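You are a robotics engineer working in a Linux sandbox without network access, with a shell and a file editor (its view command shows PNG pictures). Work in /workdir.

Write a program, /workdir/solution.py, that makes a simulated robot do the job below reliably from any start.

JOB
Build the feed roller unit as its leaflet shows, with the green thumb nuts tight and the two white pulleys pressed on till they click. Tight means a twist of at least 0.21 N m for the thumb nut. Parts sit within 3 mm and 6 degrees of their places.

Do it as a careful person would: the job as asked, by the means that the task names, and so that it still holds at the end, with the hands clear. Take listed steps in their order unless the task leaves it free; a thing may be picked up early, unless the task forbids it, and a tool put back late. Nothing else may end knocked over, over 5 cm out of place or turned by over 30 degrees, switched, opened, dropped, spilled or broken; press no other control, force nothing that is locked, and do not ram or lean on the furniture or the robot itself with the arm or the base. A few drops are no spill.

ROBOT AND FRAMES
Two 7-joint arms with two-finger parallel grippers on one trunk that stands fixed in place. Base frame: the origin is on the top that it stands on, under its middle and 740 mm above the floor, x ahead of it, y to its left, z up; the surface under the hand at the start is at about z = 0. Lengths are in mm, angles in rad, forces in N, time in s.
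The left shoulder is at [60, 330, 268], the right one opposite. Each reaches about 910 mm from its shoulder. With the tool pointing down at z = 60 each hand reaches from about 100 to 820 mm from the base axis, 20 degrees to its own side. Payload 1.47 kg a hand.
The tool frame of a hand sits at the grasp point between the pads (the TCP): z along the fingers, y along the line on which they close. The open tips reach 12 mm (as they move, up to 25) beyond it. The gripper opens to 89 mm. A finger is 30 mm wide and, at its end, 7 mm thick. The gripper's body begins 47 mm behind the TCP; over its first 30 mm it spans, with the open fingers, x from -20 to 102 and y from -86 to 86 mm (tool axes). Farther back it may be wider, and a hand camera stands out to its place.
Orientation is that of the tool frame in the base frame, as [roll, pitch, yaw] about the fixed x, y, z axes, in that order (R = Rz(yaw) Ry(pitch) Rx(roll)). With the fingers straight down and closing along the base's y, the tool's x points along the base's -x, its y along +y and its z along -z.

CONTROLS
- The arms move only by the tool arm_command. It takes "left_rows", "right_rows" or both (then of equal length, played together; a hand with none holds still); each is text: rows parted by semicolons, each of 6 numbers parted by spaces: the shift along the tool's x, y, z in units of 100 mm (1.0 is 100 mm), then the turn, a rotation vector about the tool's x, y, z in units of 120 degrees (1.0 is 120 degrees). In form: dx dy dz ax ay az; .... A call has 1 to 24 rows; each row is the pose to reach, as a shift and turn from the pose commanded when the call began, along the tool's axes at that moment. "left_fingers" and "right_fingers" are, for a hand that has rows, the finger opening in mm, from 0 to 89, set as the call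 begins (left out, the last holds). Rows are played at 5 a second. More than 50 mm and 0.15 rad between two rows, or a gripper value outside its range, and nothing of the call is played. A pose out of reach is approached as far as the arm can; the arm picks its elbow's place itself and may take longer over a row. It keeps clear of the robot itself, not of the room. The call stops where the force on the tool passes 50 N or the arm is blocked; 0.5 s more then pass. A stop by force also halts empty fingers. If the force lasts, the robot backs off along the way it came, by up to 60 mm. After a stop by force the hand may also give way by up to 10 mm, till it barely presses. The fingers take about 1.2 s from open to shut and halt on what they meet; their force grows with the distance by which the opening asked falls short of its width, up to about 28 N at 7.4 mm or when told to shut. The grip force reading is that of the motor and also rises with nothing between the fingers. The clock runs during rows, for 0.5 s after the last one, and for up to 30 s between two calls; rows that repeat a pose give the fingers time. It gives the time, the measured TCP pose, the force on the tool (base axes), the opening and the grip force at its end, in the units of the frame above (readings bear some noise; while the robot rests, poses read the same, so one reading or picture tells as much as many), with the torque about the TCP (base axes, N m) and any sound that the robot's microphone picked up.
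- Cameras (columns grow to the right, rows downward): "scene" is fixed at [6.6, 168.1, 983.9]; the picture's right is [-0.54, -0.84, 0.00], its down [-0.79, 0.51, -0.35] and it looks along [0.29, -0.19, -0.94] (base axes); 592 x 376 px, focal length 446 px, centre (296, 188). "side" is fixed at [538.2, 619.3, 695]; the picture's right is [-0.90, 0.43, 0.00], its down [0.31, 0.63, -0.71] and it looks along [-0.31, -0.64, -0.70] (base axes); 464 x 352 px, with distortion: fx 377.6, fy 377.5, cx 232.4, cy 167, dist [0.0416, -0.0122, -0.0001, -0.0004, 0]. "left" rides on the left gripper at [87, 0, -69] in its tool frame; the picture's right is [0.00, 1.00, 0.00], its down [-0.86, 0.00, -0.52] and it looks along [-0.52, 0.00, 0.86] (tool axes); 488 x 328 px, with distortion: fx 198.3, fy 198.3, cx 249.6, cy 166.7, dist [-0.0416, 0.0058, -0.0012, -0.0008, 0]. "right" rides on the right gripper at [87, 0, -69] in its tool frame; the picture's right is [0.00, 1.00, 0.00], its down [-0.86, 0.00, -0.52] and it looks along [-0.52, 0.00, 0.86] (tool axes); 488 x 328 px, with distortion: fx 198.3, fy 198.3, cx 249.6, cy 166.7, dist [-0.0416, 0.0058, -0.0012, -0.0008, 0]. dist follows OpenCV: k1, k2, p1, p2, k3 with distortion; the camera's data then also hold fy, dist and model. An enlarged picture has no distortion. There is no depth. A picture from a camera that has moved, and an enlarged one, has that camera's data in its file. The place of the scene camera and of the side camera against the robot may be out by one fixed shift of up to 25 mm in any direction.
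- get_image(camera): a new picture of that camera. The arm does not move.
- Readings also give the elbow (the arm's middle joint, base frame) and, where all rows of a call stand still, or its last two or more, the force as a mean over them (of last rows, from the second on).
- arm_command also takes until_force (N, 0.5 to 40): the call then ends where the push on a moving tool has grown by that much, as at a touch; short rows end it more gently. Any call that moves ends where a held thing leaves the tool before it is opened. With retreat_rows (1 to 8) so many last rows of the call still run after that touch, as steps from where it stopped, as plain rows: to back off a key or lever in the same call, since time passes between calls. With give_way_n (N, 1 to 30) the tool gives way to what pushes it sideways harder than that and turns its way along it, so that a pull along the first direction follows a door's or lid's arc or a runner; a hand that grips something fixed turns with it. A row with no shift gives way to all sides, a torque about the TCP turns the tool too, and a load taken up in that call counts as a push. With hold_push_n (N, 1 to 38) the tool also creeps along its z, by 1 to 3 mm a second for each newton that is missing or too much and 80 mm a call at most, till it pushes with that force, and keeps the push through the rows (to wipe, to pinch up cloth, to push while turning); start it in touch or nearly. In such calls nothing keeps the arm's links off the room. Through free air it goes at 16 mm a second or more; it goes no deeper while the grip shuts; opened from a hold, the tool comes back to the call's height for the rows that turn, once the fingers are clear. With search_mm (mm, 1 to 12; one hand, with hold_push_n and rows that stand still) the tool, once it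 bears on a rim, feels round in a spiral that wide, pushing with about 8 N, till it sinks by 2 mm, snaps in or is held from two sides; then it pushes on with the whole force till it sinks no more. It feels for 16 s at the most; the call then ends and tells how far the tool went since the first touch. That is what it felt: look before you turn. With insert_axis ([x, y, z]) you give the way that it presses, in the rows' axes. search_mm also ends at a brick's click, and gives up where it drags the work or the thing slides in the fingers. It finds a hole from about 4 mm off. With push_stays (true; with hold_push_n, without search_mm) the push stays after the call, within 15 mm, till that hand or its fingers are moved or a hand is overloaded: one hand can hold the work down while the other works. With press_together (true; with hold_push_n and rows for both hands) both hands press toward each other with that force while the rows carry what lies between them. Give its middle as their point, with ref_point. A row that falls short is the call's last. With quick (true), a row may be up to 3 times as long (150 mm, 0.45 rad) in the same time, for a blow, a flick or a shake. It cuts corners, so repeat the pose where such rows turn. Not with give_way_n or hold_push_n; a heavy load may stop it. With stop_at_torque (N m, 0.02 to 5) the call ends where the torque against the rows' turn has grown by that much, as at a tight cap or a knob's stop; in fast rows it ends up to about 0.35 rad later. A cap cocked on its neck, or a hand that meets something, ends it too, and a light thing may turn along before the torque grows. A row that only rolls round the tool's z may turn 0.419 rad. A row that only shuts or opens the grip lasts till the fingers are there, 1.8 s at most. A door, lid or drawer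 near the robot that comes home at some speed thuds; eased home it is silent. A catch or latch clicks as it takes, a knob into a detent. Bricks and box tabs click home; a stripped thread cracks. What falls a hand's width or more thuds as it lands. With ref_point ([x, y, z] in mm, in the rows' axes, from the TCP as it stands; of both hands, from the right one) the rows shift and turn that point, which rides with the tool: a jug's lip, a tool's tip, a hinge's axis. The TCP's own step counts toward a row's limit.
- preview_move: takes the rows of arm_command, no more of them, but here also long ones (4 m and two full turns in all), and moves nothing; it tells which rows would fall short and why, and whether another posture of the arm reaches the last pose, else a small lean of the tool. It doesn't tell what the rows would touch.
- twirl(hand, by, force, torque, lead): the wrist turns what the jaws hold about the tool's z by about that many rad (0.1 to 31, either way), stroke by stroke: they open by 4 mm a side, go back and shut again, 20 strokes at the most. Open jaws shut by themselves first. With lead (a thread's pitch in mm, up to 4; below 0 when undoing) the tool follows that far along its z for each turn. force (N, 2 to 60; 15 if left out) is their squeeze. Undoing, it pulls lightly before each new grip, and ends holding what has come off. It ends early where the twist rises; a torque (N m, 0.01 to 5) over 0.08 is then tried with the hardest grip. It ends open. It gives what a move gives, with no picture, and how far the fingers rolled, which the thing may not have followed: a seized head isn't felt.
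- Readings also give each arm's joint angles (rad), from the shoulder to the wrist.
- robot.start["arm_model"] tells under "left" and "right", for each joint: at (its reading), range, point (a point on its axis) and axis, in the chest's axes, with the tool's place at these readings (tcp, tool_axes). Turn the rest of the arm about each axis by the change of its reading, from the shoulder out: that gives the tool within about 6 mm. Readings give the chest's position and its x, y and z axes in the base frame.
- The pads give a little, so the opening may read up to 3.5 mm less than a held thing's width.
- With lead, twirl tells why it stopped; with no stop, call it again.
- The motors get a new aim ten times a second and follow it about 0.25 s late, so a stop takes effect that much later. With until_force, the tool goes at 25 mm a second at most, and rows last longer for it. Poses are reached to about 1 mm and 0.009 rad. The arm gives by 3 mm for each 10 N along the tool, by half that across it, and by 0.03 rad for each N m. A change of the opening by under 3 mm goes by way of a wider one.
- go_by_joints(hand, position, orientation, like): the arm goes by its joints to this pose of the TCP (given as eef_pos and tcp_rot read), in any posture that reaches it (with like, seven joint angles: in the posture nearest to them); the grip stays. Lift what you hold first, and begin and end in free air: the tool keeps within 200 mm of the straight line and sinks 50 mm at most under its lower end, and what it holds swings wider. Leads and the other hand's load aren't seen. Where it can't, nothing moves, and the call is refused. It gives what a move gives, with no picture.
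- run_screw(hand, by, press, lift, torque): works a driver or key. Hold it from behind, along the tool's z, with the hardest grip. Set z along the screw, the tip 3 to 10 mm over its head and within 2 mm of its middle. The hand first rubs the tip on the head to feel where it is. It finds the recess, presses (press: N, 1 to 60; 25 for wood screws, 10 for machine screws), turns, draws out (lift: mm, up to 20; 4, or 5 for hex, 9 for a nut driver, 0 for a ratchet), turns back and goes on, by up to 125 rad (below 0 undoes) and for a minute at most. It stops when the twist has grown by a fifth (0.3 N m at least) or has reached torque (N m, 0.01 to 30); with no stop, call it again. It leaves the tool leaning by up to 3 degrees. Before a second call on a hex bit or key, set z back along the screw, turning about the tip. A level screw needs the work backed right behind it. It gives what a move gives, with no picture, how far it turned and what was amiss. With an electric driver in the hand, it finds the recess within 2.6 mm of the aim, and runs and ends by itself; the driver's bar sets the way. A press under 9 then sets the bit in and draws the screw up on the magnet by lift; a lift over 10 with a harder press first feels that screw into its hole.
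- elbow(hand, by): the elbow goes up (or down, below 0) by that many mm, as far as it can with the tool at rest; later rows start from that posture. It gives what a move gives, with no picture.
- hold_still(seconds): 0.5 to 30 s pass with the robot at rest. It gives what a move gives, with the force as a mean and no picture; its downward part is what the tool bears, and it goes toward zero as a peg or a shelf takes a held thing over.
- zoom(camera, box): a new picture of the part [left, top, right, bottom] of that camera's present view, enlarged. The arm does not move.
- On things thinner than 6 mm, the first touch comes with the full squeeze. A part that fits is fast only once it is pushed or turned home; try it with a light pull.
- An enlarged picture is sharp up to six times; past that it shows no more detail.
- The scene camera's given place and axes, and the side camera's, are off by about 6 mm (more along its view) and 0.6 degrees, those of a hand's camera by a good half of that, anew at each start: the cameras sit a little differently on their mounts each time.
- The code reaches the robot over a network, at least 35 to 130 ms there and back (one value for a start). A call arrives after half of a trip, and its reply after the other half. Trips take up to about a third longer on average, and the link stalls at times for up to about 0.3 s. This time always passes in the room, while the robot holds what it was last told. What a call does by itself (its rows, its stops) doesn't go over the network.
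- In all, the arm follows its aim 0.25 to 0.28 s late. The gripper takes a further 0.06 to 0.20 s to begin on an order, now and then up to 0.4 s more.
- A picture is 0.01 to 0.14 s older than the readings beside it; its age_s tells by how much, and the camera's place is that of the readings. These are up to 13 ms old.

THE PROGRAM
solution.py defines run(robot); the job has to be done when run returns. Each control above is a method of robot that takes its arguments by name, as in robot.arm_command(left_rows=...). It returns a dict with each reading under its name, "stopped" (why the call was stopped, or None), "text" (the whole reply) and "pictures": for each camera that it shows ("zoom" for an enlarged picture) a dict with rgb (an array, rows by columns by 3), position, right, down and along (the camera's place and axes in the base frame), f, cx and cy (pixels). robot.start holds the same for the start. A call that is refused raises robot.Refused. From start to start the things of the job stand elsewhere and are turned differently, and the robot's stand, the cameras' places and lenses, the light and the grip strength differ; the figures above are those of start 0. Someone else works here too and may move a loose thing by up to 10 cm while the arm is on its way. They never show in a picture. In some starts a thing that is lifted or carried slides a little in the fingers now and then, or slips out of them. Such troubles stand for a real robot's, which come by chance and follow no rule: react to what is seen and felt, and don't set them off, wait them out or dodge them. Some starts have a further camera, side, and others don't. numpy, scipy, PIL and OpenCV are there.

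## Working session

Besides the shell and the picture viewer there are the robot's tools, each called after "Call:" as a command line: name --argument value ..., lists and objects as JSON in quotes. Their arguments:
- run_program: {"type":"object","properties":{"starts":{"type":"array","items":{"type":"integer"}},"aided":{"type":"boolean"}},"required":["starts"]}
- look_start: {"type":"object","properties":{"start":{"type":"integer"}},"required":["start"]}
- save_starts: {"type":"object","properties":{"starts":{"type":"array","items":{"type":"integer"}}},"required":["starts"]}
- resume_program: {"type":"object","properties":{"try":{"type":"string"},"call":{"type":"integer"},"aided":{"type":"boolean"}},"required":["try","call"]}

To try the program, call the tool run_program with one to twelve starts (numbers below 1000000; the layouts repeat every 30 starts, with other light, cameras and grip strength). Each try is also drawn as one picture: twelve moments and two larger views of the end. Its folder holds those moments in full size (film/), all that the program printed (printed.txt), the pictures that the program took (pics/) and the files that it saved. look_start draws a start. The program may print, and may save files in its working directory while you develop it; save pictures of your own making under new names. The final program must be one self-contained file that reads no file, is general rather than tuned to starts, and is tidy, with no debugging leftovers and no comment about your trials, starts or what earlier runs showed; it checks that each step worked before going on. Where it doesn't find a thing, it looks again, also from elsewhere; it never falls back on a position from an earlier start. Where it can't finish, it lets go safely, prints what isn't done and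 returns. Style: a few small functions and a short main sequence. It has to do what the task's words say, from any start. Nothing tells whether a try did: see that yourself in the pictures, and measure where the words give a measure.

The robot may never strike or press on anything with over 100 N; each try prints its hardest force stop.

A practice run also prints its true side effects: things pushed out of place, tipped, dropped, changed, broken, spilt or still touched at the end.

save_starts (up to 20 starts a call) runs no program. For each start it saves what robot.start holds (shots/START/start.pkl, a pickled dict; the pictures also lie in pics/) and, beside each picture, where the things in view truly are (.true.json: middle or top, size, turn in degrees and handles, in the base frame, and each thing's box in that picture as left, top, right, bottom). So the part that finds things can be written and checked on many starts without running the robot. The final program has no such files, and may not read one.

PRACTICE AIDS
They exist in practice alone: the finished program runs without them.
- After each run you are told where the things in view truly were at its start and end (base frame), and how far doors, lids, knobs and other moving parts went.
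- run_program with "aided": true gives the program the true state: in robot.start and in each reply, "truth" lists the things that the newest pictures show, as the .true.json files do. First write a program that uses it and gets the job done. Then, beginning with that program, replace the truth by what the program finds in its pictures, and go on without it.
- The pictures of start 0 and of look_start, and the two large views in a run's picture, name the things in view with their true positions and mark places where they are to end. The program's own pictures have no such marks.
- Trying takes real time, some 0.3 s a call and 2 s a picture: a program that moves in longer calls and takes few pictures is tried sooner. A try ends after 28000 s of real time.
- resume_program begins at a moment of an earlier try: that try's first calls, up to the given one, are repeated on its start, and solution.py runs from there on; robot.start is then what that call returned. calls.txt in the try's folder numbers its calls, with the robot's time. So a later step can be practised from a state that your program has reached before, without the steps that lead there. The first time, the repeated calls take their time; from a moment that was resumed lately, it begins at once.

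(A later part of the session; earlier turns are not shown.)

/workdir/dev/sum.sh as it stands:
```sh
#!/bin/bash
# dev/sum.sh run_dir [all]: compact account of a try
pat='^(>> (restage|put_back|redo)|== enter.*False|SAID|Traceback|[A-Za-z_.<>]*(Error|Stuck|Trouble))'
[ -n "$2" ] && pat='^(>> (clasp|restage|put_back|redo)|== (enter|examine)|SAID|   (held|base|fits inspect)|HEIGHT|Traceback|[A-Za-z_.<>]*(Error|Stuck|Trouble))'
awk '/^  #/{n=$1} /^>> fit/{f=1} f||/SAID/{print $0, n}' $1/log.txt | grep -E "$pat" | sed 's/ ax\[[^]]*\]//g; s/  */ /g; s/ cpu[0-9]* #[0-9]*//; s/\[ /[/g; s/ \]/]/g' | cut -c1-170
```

Call:
run_program --starts '[1,3,4,5,6,8,9,11,12,13,14,25]'

```text
start 1: the program ran to its end; ended at 1840 s after 824 calls; force stops 0; side effects: none; picture: runs/021_start1/film.png
truly, at the start (base frame, mm): bronze bush middle [430.0, -38.0, 9.0], turned -167.0 degrees; roller shaft middle [382.0, -48.0, 75.0], turned 90.0 degrees; feed roller middle [60.0, -131.0, 11.0], turned -117.0 degrees; feed roller middle [390.0, 132.0, 11.0], turned -121.0 degrees; short sleeve middle [114.0, 45.0, 15.0], turned -80.0 degrees; long pillar middle [382.0, 64.0, 52.0], turned 90.0 degrees; bronze bush middle [188.0, -139.0, 9.0], turned -41.0 degrees; bronze bush middle [488.0, -449.0, 9.0], turned 38.0 degrees; roller shaft middle [382.0, -332.0, 75.0], turned 90.0 degrees; feed roller middle [345.0, -202.0, 11.0], turned 49.0 degrees; feed roller middle [160.0, -224.0, 11.0], turned 136.0 degrees; short sleeve middle [316.0, -341.0, 23.0], turned -103.0 degrees; long pillar middle [382.0, -444.0, 52.0], turned 90.0 degrees; bronze bush middle [367.0, -290.0, 9.0], turned -126.0 degrees; top plate middle [381.0, -190.0, 5.0], turned -90.0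 degrees; thumb nut middle [391.0, -98.0, 10.0], turned -92.0 degrees
truly, at the end (base frame, mm): bronze bush middle [262.0, -173.0, 114.0], turned 105.0 degrees; roller shaft middle [261.0, -173.0, 73.0], turned 71.0 degrees; feed roller middle [261.0, -173.0, 88.0], turned 153.0 degrees; feed roller middle [261.0, -174.0, 36.0], turned -155.0 degrees; short sleeve middle [261.0, -207.0, 62.0], turned -147.0 degrees; long pillar middle [262.0, -124.0, 60.0], turned 13.0 degrees; bronze bush middle [261.0, -207.0, 16.0], turned -106.0 degrees; bronze bush middle [261.0, -173.0, 16.0], turned 92.0 degrees; roller shaft middle [262.0, -207.0, 73.0], turned -143.0 degrees; feed roller middle [261.0, -207.0, 36.0], turned 143.0 degrees; feed roller middle [261.0, -207.0, 88.0], turned -15.0 degrees; short sleeve middle [261.0, -173.0, 62.0], turned -15.0 degrees; long pillar middle [262.0, -256.0, 60.0], turned 24.0 degrees; bronze bush middle [262.0, -207.0, 114.0], turned -147.0 degrees; top plate middle [261.0, -190.0, 109.0], turned -90.0 degrees; thumb nut middle [261.0, -124.0, 122.0], turned 103.0 degrees
the bronze bush is not where it was
done 19 calls 824 clock 1839.7 real 2682 cpu 263

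start 3: the program ran to its end; ended at 2103 s after 898 calls; force stops 0; side effects: none; picture: runs/021_start3/film.png
truly, at the start (base frame, mm): bronze bush middle [79.0, 77.0, 9.0], turned -96.0 degrees; roller shaft middle [331.0, 252.0, 75.0], turned 90.0 degrees; feed roller middle [244.0, 473.0, 11.0], turned 54.0 degrees; feed roller middle [115.0, 156.0, 11.0], turned -66.0 degrees; short sleeve middle [312.0, 466.0, 15.0], turned 45.0 degrees; long pillar middle [331.0, 364.0, 52.0], turned 90.0 degrees; bronze bush middle [120.0, 82.0, 9.0], turned 7.0 degrees; bronze bush middle [385.0, -106.0, 11.0], turned 90.0 degrees; roller shaft middle [353.0, -28.0, 75.0], turned 86.0 degrees; feed roller middle [297.0, -100.0, 19.0], turned 56.0 degrees; feed roller middle [266.0, 129.0, 15.0], turned -79.0 degrees; short sleeve middle [-11.0, 171.0, 15.0], turned -78.0 degrees; long pillar middle [346.0, -139.0, 52.0], turned 86.0 degrees; bronze bush middle [262.0, -191.0, 9.0], turned -99.0 degrees; top plate middle [320.0, 108.0, 5.0], turned -76.0 degrees; thumb nut middle [220.0, 404.0, 15.0], turned 177.0 degrees
truly, at the end (base frame, mm): bronze bush middle [210.0, 93.0, 16.0], turned 149.0 degrees; roller shaft middle [210.0, 127.0, 73.0], turned 177.0 degrees; feed roller middle [211.0, 127.0, 88.0], turned -157.0 degrees; feed roller middle [211.0, 93.0, 36.0], turned -164.0 degrees; short sleeve middle [211.0, 93.0, 62.0], turned -96.0 degrees; long pillar middle [210.0, 43.0, 60.0], turned -24.0 degrees; bronze bush middle [211.0, 127.0, 16.0], turned -46.0 degrees; bronze bush middle [211.0, 93.0, 114.0], turned 108.0 degrees; roller shaft middle [211.0, 92.0, 73.0], turned 17.0 degrees; feed roller middle [210.0, 127.0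, 36.0], turned 176.0 degrees; feed roller middle [211.0, 93.0, 88.0], turned -13.0 degrees; short sleeve middle [210.0, 127.0, 62.0], turned -144.0 degrees; long pillar middle [211.0, 176.0, 60.0], turned 129.0 degrees; bronze bush middle [211.0, 127.0, 114.0], turned -97.0 degrees; top plate middle [211.0, 110.0, 109.0], turned -91.0 degrees; thumb nut middle [210.0, 44.0, 122.0], turned -25.0 degrees
the feed roller is not in the fingers
done 19 calls 898 clock 2102.5 real 3675 cpu 623

start 4: the program ran to its end; ended at 1668 s after 781 calls; force stops 0; side effects: none; picture: runs/021_start4/film.png
truly, at the start (base frame, mm): bronze bush middle [154.0, -169.0, 9.0], turned -100.0 degrees; roller shaft middle [333.0, -40.0, 75.0], turned 93.0 degrees; feed roller middle [216.0, 84.0, 19.0], turned 44.0 degrees; feed roller middle [471.0, 118.0, 11.0], turned 148.0 degrees; short sleeve middle [117.0, 149.0, 15.0], turned 167.0 degrees; long pillar middle [327.0, 72.0, 52.0], turned 93.0 degrees; bronze bush middle [421.0, -23.0, 9.0], turned 72.0 degrees; bronze bush middle [367.0, -383.0, 17.0], turned -160.0 degrees; roller shaft middle [382.0, -332.0, 75.0], turned 90.0 degrees; feed roller middle [262.0, -402.0, 19.0], turned -173.0 degrees; feed roller middle [433.0, -344.0, 11.0], turned -117.0 degrees; short sleeve middle [135.0, -440.0, 15.0], turned 66.0 degrees; long pillar middle [382.0, -444.0, 52.0], turned 90.0 degrees; bronze bush middle [116.0, -107.0, 9.0], turned -34.0 degrees; top plate middle [393.0, -180.0, 5.0], turned -88.0 degrees; thumb nut middle [340.0, 0.0, 16.0], turned -33.0 degrees
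truly, at the end (base frame, mm): bronze bush middle [262.0, -207.0, 16.0], turned -156.0 degrees; roller shaft middle [262.0, -174.0, 73.0], turned -73.0 degrees; feed roller middle [262.0, -173.0, 36.0], turned -17.0 degrees; feed roller middle [262.0, -207.0, 36.0], turned 54.0 degrees; short sleeve middle [261.0, -173.0, 62.0], turned -129.0 degrees; long pillar middle [262.0, -124.0, 60.0], turned 27.0 degrees; bronze bush middle [262.0, -207.0, 114.0], turned 47.0 degrees; bronze bush middle [262.0, -173.0, 114.0], turned -117.0 degrees; roller shaft middle [262.0, -207.0, 73.0], turned 96.0 degrees; feed roller middle [262.0, -207.0, 88.0], turned 35.0 degrees; feed roller middle [262.0, -173.0, 88.0], turned -26.0 degrees; short sleeve middle [262.0, -207.0, 62.0], turned -114.0 degrees; long pillar middle [261.0, -256.0, 60.0], turned -144.0 degrees; bronze bush middle [261.0, -173.0, 16.0], turned -63.0 degrees; top plate middle [262.0, -190.0, 109.0], turned -90.0 degrees; thumb nut middle [262.0, -124.0, 122.0], turned -14.0 degrees
done 19 calls 781 clock 1668.2 real 2615 cpu 259

start 5: the program ran to its end; ended at 1831 s after 865 calls; force stops 0; side effects: none; picture: runs/021_start5/film.png
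truly, at the start (base frame, mm): bronze bush middle [72.0, 586.0, 9.0], turned -154.0 degrees; roller shaft middle [381.0, 552.0, 75.0], turned 90.0 degrees; feed roller middle [57.0, 448.0, 11.0], turned 127.0 degrees; feed roller middle [433.0, 622.0, 11.0], turned 53.0 degrees; short sleeve middle [350.0, 327.0, 15.0], turned -92.0 degrees; long pillar middle [381.0, 664.0, 52.0], turned 90.0 degrees; bronze bush middle [266.0, 615.0, 17.0], turned -5.0 degrees; bronze bush middle [439.0, 273.0, 9.0], turned -124.0 degrees; roller shaft middle [378.0, 264.0, 75.0], turned 85.0 degrees; feed roller middle [434.0, 355.0, 11.0], turned -159.0 degrees; feed roller middle [157.0, 440.0, 11.0], turned 6.0 degrees; short sleeve middle [515.0, 94.0, 15.0], turned 19.0 degrees; long pillar middle [369.0, 152.0, 52.0], turned 85.0 degrees; bronze bush middle [176.0, 99.0, 9.0], turned 33.0 degrees; top plate middle [366.0, 426.0, 5.0], turned -91.0 degrees; thumb nut middle [279.0, 693.0, 9.0], turned 71.0 degrees
truly, at the end (base frame, mm): bronze bush middle [260.0, 393.0, 16.0], turned -69.0 degrees; roller shaft middle [260.0, 427.0, 73.0], turned 67.0 degrees; feed roller middle [261.0, 393.0, 88.0], turned 26.0 degrees; feed roller middle [260.0, 427.0, 36.0], turned -43.0 degrees; short sleeve middle [260.0, 427.0, 62.0], turned 19.0 degrees; long pillar middle [261.0, 344.0, 60.0], turned 13.0 degrees; bronze bush middle [260.0, 427.0, 16.0], turned -119.0 degrees; bronze bush middle [261.0, 393.0, 114.0], turned 65.0 degrees; roller shaft middle [261.0, 393.0, 73.0], turned 170.0 degrees; feed roller middle [260.0, 393.0, 36.0], turned 64.0 degrees; feed roller middle [260.0, 427.0, 88.0], turned 84.0 degrees; short sleeve middle [260.0, 393.0, 62.0], turned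 -165.0 degrees; long pillar middle [260.0, 476.0, 60.0], turned -148.0 degrees; bronze bush middle [261.0, 427.0, 114.0], turned -104.0 degrees; top plate middle [261.0, 410.0, 109.0], turned -89.0 degrees; thumb nut middle [261.0, 344.0, 122.0], turned 90.0 degrees
done 19 calls 865 clock 1831.4 real 3071 cpu 348

start 6: the program ran to its end; ended at 1821 s after 839 calls; force stops 0; side effects: none; picture: runs/021_start6/film.png
truly, at the start (base frame, mm): bronze bush middle [438.0, -7.0, 9.0], turned -23.0 degrees; roller shaft middle [381.0, 52.0, 75.0], turned 90.0 degrees; feed roller middle [171.0, 228.0, 11.0], turned 69.0 degrees; feed roller middle [87.0, 188.0, 11.0], turned -172.0 degrees; short sleeve middle [432.0, -159.0, 15.0], turned -76.0 degrees; long pillar middle [381.0, 164.0, 52.0], turned 90.0 degrees; bronze bush middle [332.0, -84.0, 9.0], turned 124.0 degrees; bronze bush middle [149.0, -108.0, 9.0], turned 130.0 degrees; roller shaft middle [382.0, -232.0, 75.0], turned 90.0 degrees; feed roller middle [303.0, -278.0, 19.0], turned -176.0 degrees; feed roller middle [447.0, -302.0, 11.0], turned 144.0 degrees; short sleeve middle [149.0, -401.0, 15.0], turned -73.0 degrees; long pillar middle [382.0, -344.0, 52.0], turned 90.0 degrees; bronze bush middle [126.0, -209.0, 9.0], turned 2.0 degrees; top plate middle [382.0, -90.0, 5.0], turned -90.0 degrees; thumb nut middle [113.0, 72.0, 8.0], turned 43.0 degrees
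truly, at the end (base frame, mm): bronze bush middle [262.0, -73.0, 114.0], turned 47.0 degrees; roller shaft middle [262.0, -107.0, 73.0], turned 113.0 degrees; feed roller middle [262.0, -73.0, 88.0], turned -51.0 degrees; feed roller middle [262.0, -107.0, 88.0], turned -70.0 degrees; short sleeve middle [262.0, -73.0, 62.0], turned -36.0 degrees; long pillar middle [262.0, -156.0, 60.0], turned 157.0 degrees; bronze bush middle [262.0, -107.0, 16.0], turned 46.0 degrees; bronze bush middle [262.0, -73.0, 16.0], turned -82.0 degrees; roller shaft middle [262.0, -73.0, 73.0], turned 85.0 degrees; feed roller middle [262.0, -73.0, 36.0], turned -43.0 degrees; feed roller middle [261.0, -107.0, 36.0], turned -134.0 degrees; short sleeve middle [261.0, -107.0, 62.0], turned -54.0 degrees; long pillar middle [262.0, -24.0, 60.0], turned 134.0 degrees; bronze bush middle [262.0, -107.0, 114.0], turned -141.0 degrees; top plate middle [262.0, -90.0, 109.0], turned -90.0 degrees; thumb nut middle [262.0, -24.0, 122.0], turned 2.0 degrees
the bronze bush is not where it was
done 19 calls 839 clock 1820.5 real 2704 cpu 272

start 8: the program ran to its end; ended at 2462 s after 1052 calls; force stops 0; side effects: none; picture: runs/021_start8/film.png
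truly, at the start (base frame, mm): bronze bush middle [95.0, 232.0, 9.0], turned 78.0 degrees; roller shaft middle [381.0, 152.0, 75.0], turned 90.0 degrees; feed roller middle [98.0, 35.0, 11.0], turned -67.0 degrees; feed roller middle [403.0, 340.0, 11.0], turned -128.0 degrees; short sleeve middle [388.0, 98.0, 9.0], turned 17.0 degrees; long pillar middle [381.0, 264.0, 52.0], turned 90.0 degrees; bronze bush middle [371.0, 216.0, 17.0], turned -25.0 degrees; bronze bush middle [321.0, -263.0, 11.0], turned 1.0 degrees; roller shaft middle [372.0, -117.0, 75.0], turned 91.0 degrees; feed roller middle [432.0, -160.0, 11.0], turned 12.0 degrees; feed roller middle [123.0, -196.0, 11.0], turned -177.0 degrees; short sleeve middle [364.0, -50.0, 15.0], turned 1.0 degrees; long pillar middle [375.0, -229.0, 52.0], turned 91.0 degrees; bronze bush middle [249.0, -184.0, 17.0], turned 153.0 degrees; top plate middle [426.0, 8.0, 5.0], turned -91.0 degrees; thumb nut middle [487.0, 312.0, 8.0], turned -146.0 degrees
truly, at the end (base frame, mm): bronze bush middle [262.0, -6.0, 114.0], turned 76.0 degrees; roller shaft middle [262.0, -7.0, 73.0], turned 27.0 degrees; feed roller middle [261.0, -7.0, 36.0], turned 178.0 degrees; feed roller middle [261.0, 27.0, 88.0], turned 119.0 degrees; short sleeve middle [262.0, -7.0, 62.0], turned 21.0 degrees; long pillar middle [261.0, 76.0, 60.0], turned 60.0 degrees; bronze bush middle [262.0, -7.0, 16.0], turned 12.0 degrees; bronze bush middle [262.0, 28.0, 114.0], turned 65.0 degrees; roller shaft middle [261.0, 28.0, 73.0], turned 2.0 degrees; feed roller middle [261.0, 28.0, 36.0], turned -152.0 degrees; feed roller middle [262.0, -7.0, 88.0], turned 5.0 degrees; short sleeve middle [261.0, 28.0, 62.0], turned -159.0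 degrees; long pillar middle [262.0, -56.0, 60.0], turned 49.0 degrees; bronze bush middle [261.0, 27.0, 16.0], turned 135.0 degrees; top plate middle [261.0, 11.0, 109.0], turned -90.0 degrees; thumb nut middle [261.0, -56.0, 122.0], turned 27.0 degrees
the right arm cannot get over the bronze bush
the bronze bush slipped out of the fingers
done 19 calls 1052 clock 2462.3 real 3837 cpu 685

start 9: the program ran to its end; ended at 2087 s after 988 calls; force stops 0; side effects: none; picture: runs/021_start9/film.png
truly, at the start (base frame, mm): bronze bush middle [221.0, 438.0, 17.0], turned -45.0 degrees; roller shaft middle [328.0, 316.0, 75.0], turned 92.0 degrees; feed roller middle [342.0, 491.0, 11.0], turned 127.0 degrees; feed roller middle [53.0, 430.0, 11.0], turned -91.0 degrees; short sleeve middle [368.0, 228.0, 15.0], turned 116.0 degrees; long pillar middle [324.0, 428.0, 52.0], turned 92.0 degrees; bronze bush middle [113.0, 155.0, 9.0], turned 27.0 degrees; bronze bush middle [275.0, 266.0, 10.0], turned -118.0 degrees; roller shaft middle [266.0, 30.0, 75.0], turned 99.0 degrees; feed roller middle [295.0, 128.0, 21.0], turned 124.0 degrees; feed roller middle [430.0, -114.0, 11.0], turned 164.0 degrees; short sleeve middle [360.0, 114.0, 15.0], turned 75.0 degrees; long pillar middle [283.0, -81.0, 52.0], turned 99.0 degrees; bronze bush middle [60.0, 84.0, 9.0], turned -132.0 degrees; top plate middle [309.0, 173.0, 5.0], turned -88.0 degrees; thumb nut middle [42.0, 202.0, 8.0], turned -28.0 degrees
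truly, at the end (base frame, mm): bronze bush middle [212.0, 178.0, 114.0], turned 75.0 degrees; roller shaft middle [212.0, 144.0, 73.0], turned -40.0 degrees; feed roller middle [211.0, 177.0, 88.0], turned -72.0 degrees; feed roller middle [211.0, 144.0, 88.0], turned -114.0 degrees; short sleeve middle [211.0, 177.0, 62.0], turned 39.0 degrees; long pillar middle [211.0, 95.0, 60.0], turned -71.0 degrees; bronze bush middle [212.0, 143.0, 114.0], turned 166.0 degrees; roller shaft middle [211.0, 177.0, 73.0], turned 86.0 degrees; feed roller middle [211.0, 177.0, 36.0], turned -141.0 degrees; feed roller middle [211.0, 144.0, 36.0], turned 171.0 degrees; short sleeve middle [211.0, 144.0, 62.0], turned 56.0 degrees; long pillar middle [212.0, 226.0, 60.0], turned 74.0 degrees; top plate middle [211.0, 161.0, 109.0], turned -90.0 degrees; thumb nut middle [211.0, 95.0, 122.0], turned 143.0 degrees; toothed pulley middle [212.0, 144.0, 131.0], turned 159.0 degrees; thumb nut middle [212.0, 227.0, 122.0], turned 12.0 degrees
the feed roller is not in the fingers
done 19 calls 988 clock 2086.9 real 3247 cpu 423

start 11: the program ran to its end; ended at 1133 s after 539 calls; force stops 0; side effects: none; picture: runs/021_start11/film.png
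truly, at the start (base frame, mm): bronze bush middle [301.0, 378.0, 17.0], turned 103.0 degrees; roller shaft middle [381.0, 252.0, 75.0], turned 90.0 degrees; feed roller middle [150.0, 368.0, 11.0], turned -65.0 degrees; feed roller middle [406.0, 126.0, 11.0], turned -88.0 degrees; short sleeve middle [435.0, 215.0, 15.0], turned -177.0 degrees; long pillar middle [381.0, 364.0, 52.0], turned 90.0 degrees; bronze bush middle [443.0, 305.0, 9.0], turned -96.0 degrees; bronze bush middle [338.0, -177.0, 17.0], turned -45.0 degrees; roller shaft middle [405.0, -49.0, 75.0], turned 86.0 degrees; feed roller middle [107.0, 247.0, 11.0], turned 15.0 degrees; feed roller middle [150.0, 58.0, 11.0], turned -96.0 degrees; short sleeve middle [312.0, -99.0, 23.0], turned -90.0 degrees; long pillar middle [398.0, -161.0, 52.0], turned 86.0 degrees; bronze bush middle [127.0, 131.0, 9.0], turned -163.0 degrees; top plate middle [355.0, 111.0, 5.0], turned -90.0 degrees; thumb nut middle [229.0, 453.0, 8.0], turned -163.0 degrees
truly, at the end (base frame, mm): bronze bush middle [262.0, 127.0, 16.0], turned 49.0 degrees; roller shaft middle [261.0, 128.0, 73.0], turned -120.0 degrees; feed roller middle [150.0, 368.0, 11.0], turned -65.0 degrees; feed roller middle [262.0, 94.0, 36.0], turned -16.0 degrees; short sleeve middle [262.0, 94.0, 62.0], turned 105.0 degrees; long pillar middle [381.0, 364.0, 52.0], turned 90.0 degrees; bronze bush middle [443.0, 305.0, 9.0], turned -96.0 degrees; bronze bush middle [262.0, 93.0, 16.0], turned -135.0 degrees; roller shaft middle [262.0, 94.0, 73.0], turned 20.0 degrees; feed roller middle [107.0, 247.0, 11.0], turned 15.0 degrees; feed roller middle [261.0, 128.0, 36.0], turned -131.0 degrees; short sleeve middle [261.0, 128.0,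 62.0], turned -57.0 degrees; long pillar middle [398.0, -161.0, 52.0], turned 86.0 degrees; bronze bush middle [127.0, 131.0, 9.0], turned -163.0 degrees; top plate middle [355.0, 111.0, 5.0], turned -90.0 degrees; thumb nut middle [229.0, 453.0, 8.0], turned -163.0 degrees
the feed roller is not in the fingers
the left arm cannot get over the feed roller
the right arm cannot get over the feed roller
Given up: the feed roller could not be fitted. Not fitted: feed roller, feed roller, long pillar, long pillar,
done 8 calls 539 clock 1133.1 real 1872 cpu 298

start 12: the program ran to its end; ended at 1157 s after 598 calls; force stops 0; side effects: none; picture: runs/021_start12/film.png
truly, at the start (base frame, mm): bronze bush middle [409.0, 258.0, 9.0], turned -168.0 degrees; roller shaft middle [369.0, 88.0, 75.0], turned 88.0 degrees; feed roller middle [132.0, 130.0, 11.0], turned 76.0 degrees; feed roller middle [202.0, 341.0, 11.0], turned 135.0 degrees; short sleeve middle [80.0, 50.0, 15.0], turned 76.0 degrees; long pillar middle [374.0, 200.0, 52.0], turned 88.0 degrees; bronze bush middle [439.0, -7.0, 9.0], turned -140.0 degrees; bronze bush middle [93.0, -142.0, 9.0], turned 39.0 degrees; roller shaft middle [382.0, -182.0, 75.0], turned 90.0 degrees; feed roller middle [186.0, -192.0, 19.0], turned -12.0 degrees; feed roller middle [430.0, -78.0, 11.0], turned -101.0 degrees; short sleeve middle [342.0, -338.0, 15.0], turned -159.0 degrees; long pillar middle [382.0, -294.0, 52.0], turned 90.0 degrees; bronze bush middle [85.0, -68.0, 9.0], turned -148.0 degrees; top plate middle [352.0, -40.0, 5.0], turned -93.0 degrees; thumb nut middle [342.0, -39.0, 18.0], turned -74.0 degrees
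truly, at the end (base frame, mm): bronze bush middle [409.0, 258.0, 9.0], turned -168.0 degrees; roller shaft middle [262.0, -56.0, 73.0], turned 45.0 degrees; feed roller middle [262.0, -23.0, 88.0], turned 178.0 degrees; feed roller middle [263.0, -56.0, 88.0], turned 57.0 degrees; short sleeve middle [262.0, -56.0, 62.0], turned -74.0 degrees; long pillar middle [261.0, 26.0, 60.0], turned -40.0 degrees; bronze bush middle [261.0, -57.0, 16.0], turned -75.0 degrees; bronze bush middle [93.0, -142.0, 9.0], turned 39.0 degrees; roller shaft middle [261.0, -23.0, 73.0], turned -48.0 degrees; feed roller middle [261.0, -23.0, 36.0], turned -94.0 degrees; feed roller middle [262.0, -56.0, 36.0], turned -38.0 degrees; short sleeve middle [262.0, -23.0, 62.0], turned -117.0 degrees; long pillar middle [262.0, -106.0, 60.0], turned 167.0 degrees; bronze bush middle [261.0, -23.0, 16.0], turned 116.0 degrees; top plate middle [352.0, -40.0, 5.0], turned -93.0 degrees; thumb nut middle [342.0, -39.0, 18.0], turned -74.0 degrees
the short sleeve is not in the fingers
the right arm cannot get over the feed roller
solution.py:769: RuntimeWarning: Mean of empty slice.
  middle, lowest = clouds.mean((0, 1)), clouds[..., 2].min(0)
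  ret = um.true_divide(
ValueError: zero-size array to reduction operation minimum which has no identity
done 12 calls 598 clock 1156.6 real 1827 cpu 240

start 13: the program ran to its end; ended at 2623 s after 1230 calls; force stops 0; side effects: feed nut on the floor; picture: runs/021_start13/film.png
truly, at the start (base frame, mm): bronze bush middle [443.0, 529.0, 9.0], turned 69.0 degrees; roller shaft middle [382.0, 652.0, 75.0], turned 90.0 degrees; feed roller middle [92.0, 782.0, 11.0], turned -95.0 degrees; feed roller middle [231.0, 753.0, 19.0], turned -93.0 degrees; short sleeve middle [442.0, 727.0, 15.0], turned -107.0 degrees; long pillar middle [382.0, 764.0, 52.0], turned 90.0 degrees; bronze bush middle [338.0, 840.0, 9.0], turned 56.0 degrees; bronze bush middle [147.0, 571.0, 9.0], turned 80.0 degrees; roller shaft middle [356.0, 362.0, 75.0], turned 85.0 degrees; feed roller middle [299.0, 298.0, 19.0], turned 53.0 degrees; feed roller middle [196.0, 161.0, 11.0], turned -49.0 degrees; short sleeve middle [171.0, 457.0, 15.0], turned 100.0 degrees; long pillar middle [346.0, 250.0, 52.0], turned 85.0 degrees; bronze bush middle [385.0, 300.0, 11.0], turned -94.0 degrees; top plate middle [392.0, 535.0, 5.0], turned -90.0 degrees; thumb nut middle [123.0, 632.0, 8.0], turned 147.0 degrees
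truly, at the end (base frame, mm): bronze bush middle [261.0, 493.0, 16.0], turned 160.0 degrees; roller shaft middle [261.0, 493.0, 73.0], turned 155.0 degrees; feed roller middle [261.0, 527.0, 88.0], turned -29.0 degrees; feed roller middle [261.0, 527.0, 36.0], turned -171.0 degrees; short sleeve middle [261.0, 526.0, 62.0], turned 172.0 degrees; long pillar middle [262.0, 576.0, 60.0], turned 82.0 degrees; bronze bush middle [265.0, 621.0, 11.0], turned 151.0 degrees; bronze bush middle [261.0, 527.0, 16.0], turned 1.0 degrees; roller shaft middle [261.0, 527.0, 73.0], turned -174.0 degrees; feed roller middle [261.0, 493.0, 36.0], turned -6.0 degrees; feed roller middle [261.0, 493.0, 88.0], turned -104.0 degrees; short sleeve middle [261.0, 493.0, 62.0], turned -90.0 degrees; long pillar middle [262.0, 444.0, 60.0], turned 103.0 degrees; bronze bush middle [385.0, 300.0, 11.0], turned -94.0 degrees; top plate middle [261.0, 510.0, 109.0], turned -90.0 degrees; thumb nut middle [-1110.0, 2251.0, -725.0], turned 119.0 degrees
the bronze bush slipped out of the fingers
the bronze bush is not on the unit
the thumb nut slipped out of the fingers
the thumb nut is not on the unit
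the left arm cannot bring the thumb nut to its place
RuntimeError: time cap
done 14 calls 1231 clock 2622.1 real 4000 cpu 789

start 14: the program ran to its end; ended at 1857 s after 751 calls; force stops 0; side effects: none; picture: runs/021_start14/film.png
truly, at the start (base frame, mm): bronze bush middle [2.0, 171.0, 9.0], turned 81.0 degrees; roller shaft middle [360.0, 45.0, 75.0], turned 89.0 degrees; feed roller middle [462.0, 174.0, 11.0], turned -118.0 degrees; feed roller middle [302.0, 200.0, 11.0], turned 56.0 degrees; short sleeve middle [83.0, 132.0, 15.0], turned 172.0 degrees; long pillar middle [363.0, 157.0, 52.0], turned 89.0 degrees; bronze bush middle [160.0, -31.0, 9.0], turned 138.0 degrees; bronze bush middle [430.0, -61.0, 9.0], turned -99.0 degrees; roller shaft middle [382.0, -232.0, 75.0], turned 90.0 degrees; feed roller middle [463.0, -350.0, 11.0], turned 107.0 degrees; feed roller middle [240.0, -249.0, 19.0], turned 14.0 degrees; short sleeve middle [107.0, 46.0, 15.0], turned -151.0 degrees; long pillar middle [382.0, -344.0, 52.0], turned 90.0 degrees; bronze bush middle [263.0, -387.0, 9.0], turned 50.0 degrees; top plate middle [371.0, -89.0, 5.0], turned -90.0 degrees; thumb nut middle [441.0, -194.0, 8.0], turned -1.0 degrees
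truly, at the end (base frame, mm): bronze bush middle [2.0, 171.0, 9.0], turned 81.0 degrees; roller shaft middle [262.0, -73.0, 73.0], turned 10.0 degrees; feed roller middle [261.0, -106.0, 36.0], turned -141.0 degrees; feed roller middle [261.0, -106.0, 88.0], turned 45.0 degrees; short sleeve middle [262.0, -73.0, 62.0], turned 109.0 degrees; long pillar middle [261.0, -156.0, 60.0], turned 165.0 degrees; bronze bush middle [261.0, -73.0, 16.0], turned 132.0 degrees; bronze bush middle [261.0, -107.0, 16.0], turned -11.0 degrees; roller shaft middle [261.0, -106.0, 73.0], turned 26.0 degrees; feed roller middle [262.0, -73.0, 88.0], turned -151.0 degrees; feed roller middle [262.0, -73.0, 36.0], turned -38.0 degrees; short sleeve middle [261.0, -106.0, 62.0], turned 140.0 degrees; long pillar middle [262.0, -24.0, 60.0], turned 144.0 degrees; bronze bush middle [263.0, -387.0, 9.0], turned 50.0 degrees; top plate middle [261.0, -90.0, 109.0], turned -90.0 degrees; thumb nut middle [261.0, -24.0, 122.0], turned 52.0 degrees
the short sleeve is not in the fingers
the long pillar slipped out of the fingers
the thumb nut slipped out of the fingers
the thumb nut is not on the unit
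Given up: the thumb nut does not go home. Not fitted: thumb nut, bronze bush, bronze bush, pulley, pulley
done 14 calls 751 clock 1857.4 real 2838 cpu 304

start 25: the program ran to its end; ended at 897 s after 482 calls; force stops 0; side effects: none; picture: runs/021_start25/film.png
truly, at the start (base frame, mm): bronze bush middle [99.0, 238.0, 9.0], turned 83.0 degrees; roller shaft middle [367.0, 307.0, 75.0], turned 93.0 degrees; feed roller middle [237.0, 440.0, 17.0], turned -66.0 degrees; feed roller middle [182.0, 221.0, 11.0], turned 72.0 degrees; short sleeve middle [333.0, 97.0, 15.0], turned 174.0 degrees; long pillar middle [362.0, 419.0, 52.0], turned 93.0 degrees; bronze bush middle [175.0, 131.0, 9.0], turned 153.0 degrees; bronze bush middle [316.0, -91.0, 17.0], turned -111.0 degrees; roller shaft middle [382.0, -32.0, 75.0], turned 90.0 degrees; feed roller middle [133.0, 38.0, 11.0], turned 148.0 degrees; feed roller middle [145.0, -187.0, 11.0], turned -40.0 degrees; short sleeve middle [383.0, -111.0, 23.0], turned 174.0 degrees; long pillar middle [382.0, -144.0, 52.0], turned 90.0 degrees; bronze bush middle [71.0, -75.0, 9.0], turned -155.0 degrees; top plate middle [412.0, 112.0, 5.0], turned -111.0 degrees; thumb nut middle [335.0, 148.0, 8.0], turned -8.0 degrees
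truly, at the end (base frame, mm): bronze bush middle [99.0, 238.0, 9.0], turned 83.0 degrees; roller shaft middle [262.0, 127.0, 73.0], turned -22.0 degrees; feed roller middle [237.0, 440.0, 17.0], turned -66.0 degrees; feed roller middle [182.0, 221.0, 11.0], turned 72.0 degrees; short sleeve middle [261.0, 127.0, 62.0], turned 119.0 degrees; long pillar middle [362.0, 419.0, 52.0], turned 93.0 degrees; bronze bush middle [175.0, 131.0, 9.0], turned 153.0 degrees; bronze bush middle [262.0, 127.0, 16.0], turned -142.0 degrees; roller shaft middle [262.0, 93.0, 73.0], turned 60.0 degrees; feed roller middle [261.0, 127.0, 36.0], turned -177.0 degrees; feed roller middle [262.0, 93.0, 36.0], turned 170.0 degrees; short sleeve middle [262.0, 93.0, 62.0], turned -179.0 degrees; long pillar middle [381.0, -144.0, 52.0], turned 90.0 degrees; bronze bush middle [262.0, 93.0, 16.0], turned 165.0 degrees; top plate middle [412.0, 112.0, 5.0], turned -111.0 degrees; thumb nut middle [335.0, 148.0, 8.0], turned -8.0 degrees
the right arm cannot get over the feed roller
Given up: the feed roller could not be fitted. Not fitted: feed roller, feed roller, long pillar, long pillar,
done 8 calls 482 clock 897.4 real 1553 cpu 201
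```

```bash
cd /workdir; for s in 11 25; do echo == $s; dev/sum.sh runs/021_start$s | head -8; grep -n -B14 -m1 'cannot get over' runs/021_start$s/log.txt | cut -c1-260; done
```

```text
== 11
SAID the feed roller is not in the fingers #382
>> restage roller [151.2 367.7 9.6] t0/3 s0.84 #476
SAID the left arm cannot get over the feed roller #481
>> restage roller [151.2 367.7 9.6] t0/3 s0.84 #483
SAID the right arm cannot get over the feed roller #487
>> restage roller [151.2 367.7 9.6] t0/3 s0.84 #487
SAID the left arm cannot get over the feed roller #491
>> restage roller [151.2 367.7 9.6] t0/3 s0.84 #493
672-   base plate [260.7 110.6   7.9] t0/0 s0.62 shift 0.2
673-   fits inspect sleeve [261.5  94.4  61.3] t0/-136 s0.61
674-HEIGHT short sleeve [ 0.7   0.78 -0.51]
675-== fit -> True cpu5 #476
676->> fit feed roller 17.00
677-== direct_grip roller [105.9 247.7  10.2] t0/-97 s0.84 feed roller 17.00 [0] -> None cpu0 #476
678-== direct_grip roller [151.2 367.7   9.6] t0/3 s0.84 feed roller 17.00 [0] -> None cpu0 #476
679->> restage roller [151.2 367.7   9.6] t0/3 s0.84
680->> clasp roller [151.2 367.7   9.6] t0/3 s0.84 grip 2.8 left pitch 40 tool [156.9 370.2  35.7] tilt 40 yaw 24 held [12.   0.  23.9]
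681-  #477 arm_command right_rows=3:[  0.     0.   -78.17   0.     0.     0.  ] -> t951 p [295.4, 50.9, 329.8] F [-0.5, 0.1, 0.3] T [-0.02, 0.0, -0.03] w 25.7 0.0  
682-  #478 go_by_joints hand=right position=[ 110. -810.  400.] orientation=[-3.14  0.   -1.4 ] -> t954 p [109.4, -810.1, 400.0] F [0.0, 0.2, 0.3] T [-0.01, -0.02, 0.01] w 25.7 0.1  
683-  #479 go_by_joints hand=left position=[214.27 395.69 163.69] orientation=[-3.14  0.4   0.42] -> t957 p [214.3, 395.5, 163.6] F [0.1, -0.9, -1.3] T [-0.03, -0.01, 0.01] w 38.5 0.0  
684-  #480 arm_command left_rows=3:[-57.86  -0.04  24.46   0.01 -17.15   0.  ] -> t958 p [156.1, 371.1, 163.9] F [-0.9, 0.0, 0.0] T [0.01, 0.0, 0.0] w 38.5 0.0  
685-  #481 arm_command left_rows=4:[50.21  0.04 59.7   0.    0.    0.  ] -> t960 p [159.0, 369.9, 99.9] F [-0.5, 0.3, 0.1] T [0.0, 0.01, 0.01] w 38.5 0.0  {'left hand out of reach, approached as far as the arm can': "row 4 (row 4: the arm would meet the robot'
686:!! clasp the left arm cannot get over the feed roller
== 25
SAID the right arm cannot get over the feed roller #416
SAID the right arm cannot get over the feed roller #423
SAID the right arm cannot get over the feed roller #429
SAID the right arm cannot get over the feed roller #435
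SAID the right arm cannot get over the feed roller #443
SAID the right arm cannot get over the feed roller #449
SAID the right arm cannot get over the feed roller #455
SAID the right arm cannot get over the feed roller #462
575-  #411 zoom camera=left box=[183  60 366 183]
576-   base plate [261.4 109.1   6.8] t0/0 s0.62 shift 0.4
577-   fits inspect sleeve [261.5  92.1  61.1] t0/-175 s0.77
578-HEIGHT short sleeve [0.44 0.02 0.23]
579-== fit -> True cpu5 #411
580->> fit feed roller 17.00
581-== direct_grip roller [183.4 221.6  10.7] t0/-72 s0.88 feed roller 17.00 [0] -> grip 3.1 right pitch 0 tool [183.4 221.6  34.6] tilt 0 yaw -48 held [ 0.   0.  23.9] cpu0 #411
582-== direct_grip roller [236.4 438.9  15.5] t30/93 s0.74 feed roller 17.00 [0] -> None cpu0 #411
583->> clasp roller [183.4 221.6  10.7] t0/-72 s0.88 grip 3.1 right pitch 0 tool [183.4 221.6  34.6] tilt 0 yaw -48 held [ 0.   0.  23.9]
584-  #412 arm_command left_rows=3:[  0.     0.   -77.78   0.     0.     0.  ] -> t768 p [294.3, 135.3, 330.7] F [-0.5, 0.9, 0.2] T [0.02, 0.02, -0.01] w 26.9 0.1  
585-  #413 go_by_joints hand=left position=[110. 810. 400.] orientation=[-3.14  0.    1.4 ] -> t771 p [109.7, 810.7, 400.7] F [-0.1, 0.6, -0.4] T [-0.01, 0.01, 0.01] w 26.9 0.2  
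586-  #414 go_by_joints hand=right position=[183.41 221.61 276.65] orientation=[-3.14  0.   -0.84] REFUSED it found no way there; nothing moved
587-  #415 go_by_joints hand=right position=[275.33 129.69 276.65] orientation=[-3.14  0.   -0.84] -> t776 p [275.8, 130.1, 276.4] F [0.1, -0.1, 0.4] T [0.04, 0.01, 0.0] w 88.9 0.2  
588-  #416 arm_command right_rows=12:[-129.77    6.83  192.05    0.      0.      0.  ] -> t779 p [185.3, 220.2, 88.3] F [0.2, -0.9, -0.3] T [0.01, -0.03, -0.02] w 88.9 0.1  {'right hand out of reach, approached as far as the arm can': 'row 12 (row 12: the arm 
589:!! clasp the right arm cannot get over the feed roller
```

```bash
cd /workdir && for s in 12 13 14; do echo == $s; dev/sum.sh runs/021_start$s | head -30; done; grep -A22 Traceback runs/021_start12/log.txt | grep File | cut -c1-100
```

```text
== 12
SAID the short sleeve is not in the fingers #399
>> restage sleeve [-7.4 80.5 13.5] t0/-32 s0.75 #424
>> restage roller [202.5 339.7 9.] t0/-170 s0.93 #495
SAID the right arm cannot get over the feed roller #496
>> restage roller [202.5 339.7 9.] t0/-170 s0.93 #496
Traceback (most recent call last): #598
ValueError: zero-size array to reduction operation minimum which has no identity #598
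SAID ValueError: zero-size array to reduction operation minimum which has no identity #598
SAID done 12 calls 598 clock 1156.6 real 1827 cpu 240 #598
== 13
SAID the bronze bush slipped out of the fingers #223
SAID the bronze bush is not on the unit #243
>> restage sleeve [169.2 456.5 14.5] t0/81 s0.93 #434
>> restage roller [195.1 160.6 11.] t0/3 s0.82 #502
SAID the thumb nut slipped out of the fingers #629
SAID the thumb nut is not on the unit #649
>> restage nut [156.5 379.3 15.5] t0/-100 s0.66 #790
SAID the left arm cannot bring the thumb nut to its place #800
>> put_back left #800
SAID the thumb nut slipped out of the fingers #934
Traceback (most recent call last): #1230
RuntimeError: time cap #1230
SAID RuntimeError: time cap #1230
SAID done 14 calls 1231 clock 2622.1 real 4000 cpu 789 #1230
== 14
SAID the short sleeve is not in the fingers #357
SAID the long pillar slipped out of the fingers #514
SAID the thumb nut slipped out of the fingers #587
SAID the thumb nut is not on the unit #609
>> redo nut [260. -157.3 115.7] t0/-59 s0.53 thumb nut -66.00 #667
>> redo nut [261.6 -155.9 116.3] t0/14 s0.58 thumb nut -66.00 #686
>> redo nut [260.5 -155.4 118.] t0/-14 s0.52 thumb nut -66.00 #703
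>> redo nut [261.4 -155.1 116.3] t0/20 s0.62 thumb nut -66.00 #720
>> redo nut [261.5 -155. 116.1] t0/-43 s0.61 thumb nut -66.00 #737
SAID Given up: the thumb nut does not go home. Not fitted: thumb nut, bronze bush, bronze bush, pulley, pulley #747
SAID done 14 calls 751 clock 1857.4 real 2838 cpu 304 #751
  File "solution.py", line 1611, in run
  File "solution.py", line 1478, in run
  File "solution.py", line 1455, in install
  File "solution.py", line 1581, in g
  File "solution.py", line 1535, in g
  File "solution.py", line 1416, in fit
  File "solution.py", line 1375, in choose
  File "solution.py", line 1535, in g
```

```bash
cd /workdir && grep -ho 'out of reach.*' runs/021_*/log.txt runs/020_*/log.txt | sed 's/row [0-9]*/row N/g; s/rows [0-9, to-]*/rows /g' | cut -c1-200 | sort | uniq -c | sort -rn | head; echo; grep -H -E 'out of reach|REFUSED' runs/021_*/log.txt | sed 's/runs.021_//; s/.log.txt://; s/F \[.*w [0-9.]* [0-9.-]* *//; s/  */ /g; s/{.*the arm can.//' | cut -c1-200 | awk 'NR%2==0' | head -50
```

```text
      6 out of reach, approached as far as the arm can': 'row N (row N: the arm would meet the other arm; short by 8.0 mm and 0.0 rad)'}
      6 out of reach, approached as far as the arm can': 'row N (row N: the arm would meet the other arm; short by 6.0 mm and 0.0 rad)'}
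      6 out of reach, approached as far as the arm can': 'row N (row N: the arm would meet the other arm; short by 4.0 mm and 0.0 rad)'}
      5 out of reach, approached as far as the arm can': 'row N (row N: the arm would meet the other arm; short by 5.0 mm and 0.0 rad)'}
      5 out of reach, approached as far as the arm can': 'row N (row N: the arm would meet the other arm; short by 3.0 mm and 0.0 rad)'}
      5 out of reach, approached as far as the arm can': 'row N (row N: the arm would meet the other arm; short by 28.0 mm and 0.0 rad)'}
      4 out of reach, approached as far as the arm can': 'row N (row N: the arm would meet the other arm; short by 29.0 mm and 0.0 rad)'}
      4 out of reach, approached as far as the arm can': 'row N (row N: the arm would meet the other arm; short by 24.0 mm and 0.0 rad)'}
      3 out of reach, approached as far as the arm can': 'row N (row N: the arm would meet the other arm; short by 23.0 mm and 0.0 rad)'}
      3 out of reach, approached as far as the arm can': 'row N (row N: the arm would meet the other arm; short by 20.0 mm and 0.0 rad)'}

start1 #487 arm_command left_rows=5:[ -24.63 -0.11 -139.18 0. 0. 0. ] -> t960 p [159.8, -221.0, 112.6] (row 2: the arm would meet the other arm; short by 5.0 mm and 0.0 rad)'}
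start1 #702 go_by_joints hand=left position=[ 260.23 -255.74 220.1 ] orientation=[ 3.14 0. -1.57] REFUSED it found no way there; nothing moved
start1 #716 go_by_joints hand=left position=[ 226.31 -212.14 282.18] orientation=[-3.14 0. -2.62] REFUSED it found no way there; nothing moved
start11 #150 go_by_joints hand=right position=[-16.07 109.28 195.4 ] orientation=[ 3.14 -0.4 0.79] REFUSED it found no way there; nothing moved
start11 #481 arm_command left_rows=4:[50.21 0.04 59.7 0. 0. 0. ] -> t960 p [159.0, 369.9, 99.9] (row 4: the arm would meet the robot's body; short by 15.0 mm and 0.0 rad)"}
start11 #491 arm_command left_rows=5:[56.77 -0.03 67.49 0. 0. 0. ] -> t991 p [162.9, 364.5, 173.7] (row 1: the arm would meet the robot's body; short by 19.0 mm and 0.0 rad)"}
start11 #501 arm_command left_rows=3:[21.2 0.03 36.63 0. 0. 0. ] -> t1022 p [153.8, 369.4, 103.1] (row 3: the arm would meet the robot's body; short by 16.0 mm and 0.0 rad)"}
start11 #511 arm_command left_rows=9:[ -79.62 -128.31 69.33 0. 0. 0. ] -> t1047 p [177.1, 373.1, 100.2] (row 8: the arm would meet the robot's body; short by 8.0 mm and 0.0 rad)"}
start11 #518 arm_command right_rows=5:[108.54 -0.1 45.89 0.03 37.14 0. ] -> t1076 p [231.1, 308.8, 345.0] (row 2: the arm would meet the other arm; short by 13.0 mm and 0.07 rad)'}
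start11 #526 arm_command left_rows=7:[-25.8 129.24 30.58 0. 0. 0. ] -> t1102 p [176.0, 380.7, 94.5] (row 6: the arm would meet the robot's body; short by 6.0 mm and 0.0 rad)"}
start11 #535 arm_command left_rows=9:[ -9.28 76.32 152.38 0. 0. 0. ] -> t1126 p [180.9, 363.1, 101.1] (row 8: the arm would meet the robot's body; short by 7.0 mm and 0.0 rad)"}
start13 #703 go_by_joints hand=left position=[-150.76 256.56 167.83] orientation=[ 3.14 -0.4 1.31] REFUSED it found no way there; nothing moved
start13 #708 go_by_joints hand=left position=[-54.7 568.65 216.44] orientation=[-3.14 -0.4 -2.36] REFUSED it found no way there; nothing moved
start13 #710 go_by_joints hand=left position=[-72.27 526.23 216.44] orientation=[-3.14 -0.4 -2.36] REFUSED it found no way there; nothing moved
start13 #712 go_by_joints hand=left position=[-142.27 526.23 216.44] orientation=[-3.14 -0.4 -2.36] REFUSED it found no way there; nothing moved
start13 #714 go_by_joints hand=left position=[-137.28 548.61 216.37] orientation=[ 3.14 -0.21 -0.26] REFUSED it found no way there; nothing moved
start13 #716 go_by_joints hand=left position=[-94.85 531.03 216.37] orientation=[ 3.14 -0.21 -0.26] REFUSED it found no way there; nothing moved
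start13 #718 go_by_joints hand=left position=[-229.2 580.53 216.37] orientation=[ 3.14 -0.21 -0.26] REFUSED it found no way there; nothing moved
start13 #740 go_by_joints hand=left position=[-190.83 454.02 216.44] orientation=[ 3.14 -0.4 -1.31] REFUSED it found no way there; nothing moved
start13 #769 go_by_joints hand=left position=[-264.78 -48.27 252.35] orientation=[ 3.14 0. -0.52] REFUSED it found no way there; nothing moved
start13 #774 go_by_joints hand=left position=[-261.61 -72.51 206.1 ] orientation=[-3.14 0. 2.09] REFUSED it found no way there; nothing moved
start13 #776 go_by_joints hand=left position=[-252.8 -54.47 221.1 ] orientation=[-3.14 0. 1.83] REFUSED it found no way there; nothing moved
start13 #778 go_by_joints hand=left position=[-252.8 -54.47 236.1 ] orientation=[-3.14 0. 1.83] REFUSED it found no way there; nothing moved
start13 #780 go_by_joints hand=left position=[-252.8 -54.47 251.1 ] orientation=[-3.14 0. 1.83] REFUSED it found no way there; nothing moved
start13 #782 go_by_joints hand=left position=[-252.8 -54.47 266.1 ] orientation=[-3.14 0. 1.83] REFUSED it found no way there; nothing moved
start13 #784 go_by_joints hand=left position=[-252.8 -54.47 281.1 ] orientation=[-3.14 0. 1.83] REFUSED it found no way there; nothing moved
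start13 #786 go_by_joints hand=left position=[-232.98 -40.75 206.1 ] orientation=[-3.14 0. -2.36] REFUSED it found no way there; nothing moved
start13 #801 arm_command left_rows=5:[ -91.81 0.5 -109.22 0. 0. 0. ] -> t1532 p [159.9, 378.4, 82.8] (row 1: the arm would meet the robot's body; short by 9.0 mm and 0.0 rad)"}
start13 #839 go_by_joints hand=left position=[-143.56 204.18 227.25] orientation=[ 3.14 0. -0.52] REFUSED it found no way there; nothing moved
start13 #841 go_by_joints hand=left position=[-143.56 144.18 227.25] orientation=[ 3.14 0. -0.52] REFUSED it found no way there; nothing moved
start13 #843 go_by_joints hand=left position=[-101.13 161.75 227.25] orientation=[ 3.14 0. -0.52] REFUSED it found no way there; nothing moved
start13 #845 go_by_joints hand=left position=[-152.3 183.13 227.25] orientation=[ 3.14 0. -0.26] REFUSED it found no way there; nothing moved
start13 #901 go_by_joints hand=left position=[-152.3 258.98 205.05] orientation=[ 3.14 -0.4 1.31] REFUSED it found no way there; nothing moved
start13 #909 go_by_joints hand=left position=[-12.6 528.1 227.25] orientation=[-3.14 -0.4 -2.36] REFUSED it found no way there; nothing moved
start13 #911 go_by_joints hand=left position=[-72.6 528.1 227.25] orientation=[-3.14 -0.4 -2.36] REFUSED it found no way there; nothing moved
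start13 #913 go_by_joints hand=left position=[-104.52 620.02 227.25] orientation=[-3.14 -0.4 -2.36] REFUSED it found no way there; nothing moved
start13 #915 go_by_joints hand=left position=[-137.61 490.48 227.25] orientation=[ 3.14 -0.21 -0.26] REFUSED it found no way there; nothing moved
start13 #917 go_by_joints hand=left position=[-180.03 532.9 227.25] orientation=[ 3.14 -0.21 -0.26] REFUSED it found no way there; nothing moved
start13 #919 go_by_joints hand=left position=[-137.61 620.48 227.25] orientation=[ 3.14 -0.21 -0.26] REFUSED it found no way there; nothing moved
start13 #1017 go_by_joints hand=left position=[-135.55 492.22 216.44] orientation=[ 3.14 -0.21 -0.26] REFUSED it found no way there; nothing moved
start13 #1019 go_by_joints hand=left position=[-177.98 534.64 216.44] orientation=[ 3.14 -0.21 -0.26] REFUSED it found no way there; nothing moved
start13 #1021 go_by_joints hand=left position=[-135.55 622.22 216.44] orientation=[ 3.14 -0.21 -0.26] REFUSED it found no way there; nothing moved
start13 #1038 go_by_joints hand=left position=[-148.29 412.94 216.44] orientation=[ 3.14 -0.4 -1.31] REFUSED it found no way there; nothing moved
start13 #1040 go_by_joints hand=left position=[-148.29 472.94 216.44] orientation=[ 3.14 -0.4 -1.31] REFUSED it found no way there; nothing moved
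start13 #1042 go_by_joints hand=left position=[-148.29 542.94 216.44] orientation=[ 3.14 -0.4 -1.31] REFUSED it found no way there; nothing moved
start13 #1044 go_by_joints hand=left position=[-141.17 386.38 216.37] orientation=[ 3.14 -0.42 -1.31] REFUSED it found no way there; nothing moved
start13 #1079 go_by_joints hand=left position=[-271.09 -47.46 254.48] orientation=[ 3.14 0. -0.52] REFUSED it found no way there; nothing moved
start13 #1084 go_by_joints hand=left position=[-266.87 -70.42 206.1 ] orientation=[-3.14 0. 2.09] REFUSED it found no way there; nothing moved
start13 #1086 go_by_joints hand=left position=[-255.87 -51.01 221.1 ] orientation=[-3.14 0. 1.83] REFUSED it found no way there; nothing moved
start13 #1088 go_by_joints hand=left position=[-255.87 -51.01 236.1 ] orientation=[-3.14 0. 1.83] REFUSED it found no way there; nothing moved
```

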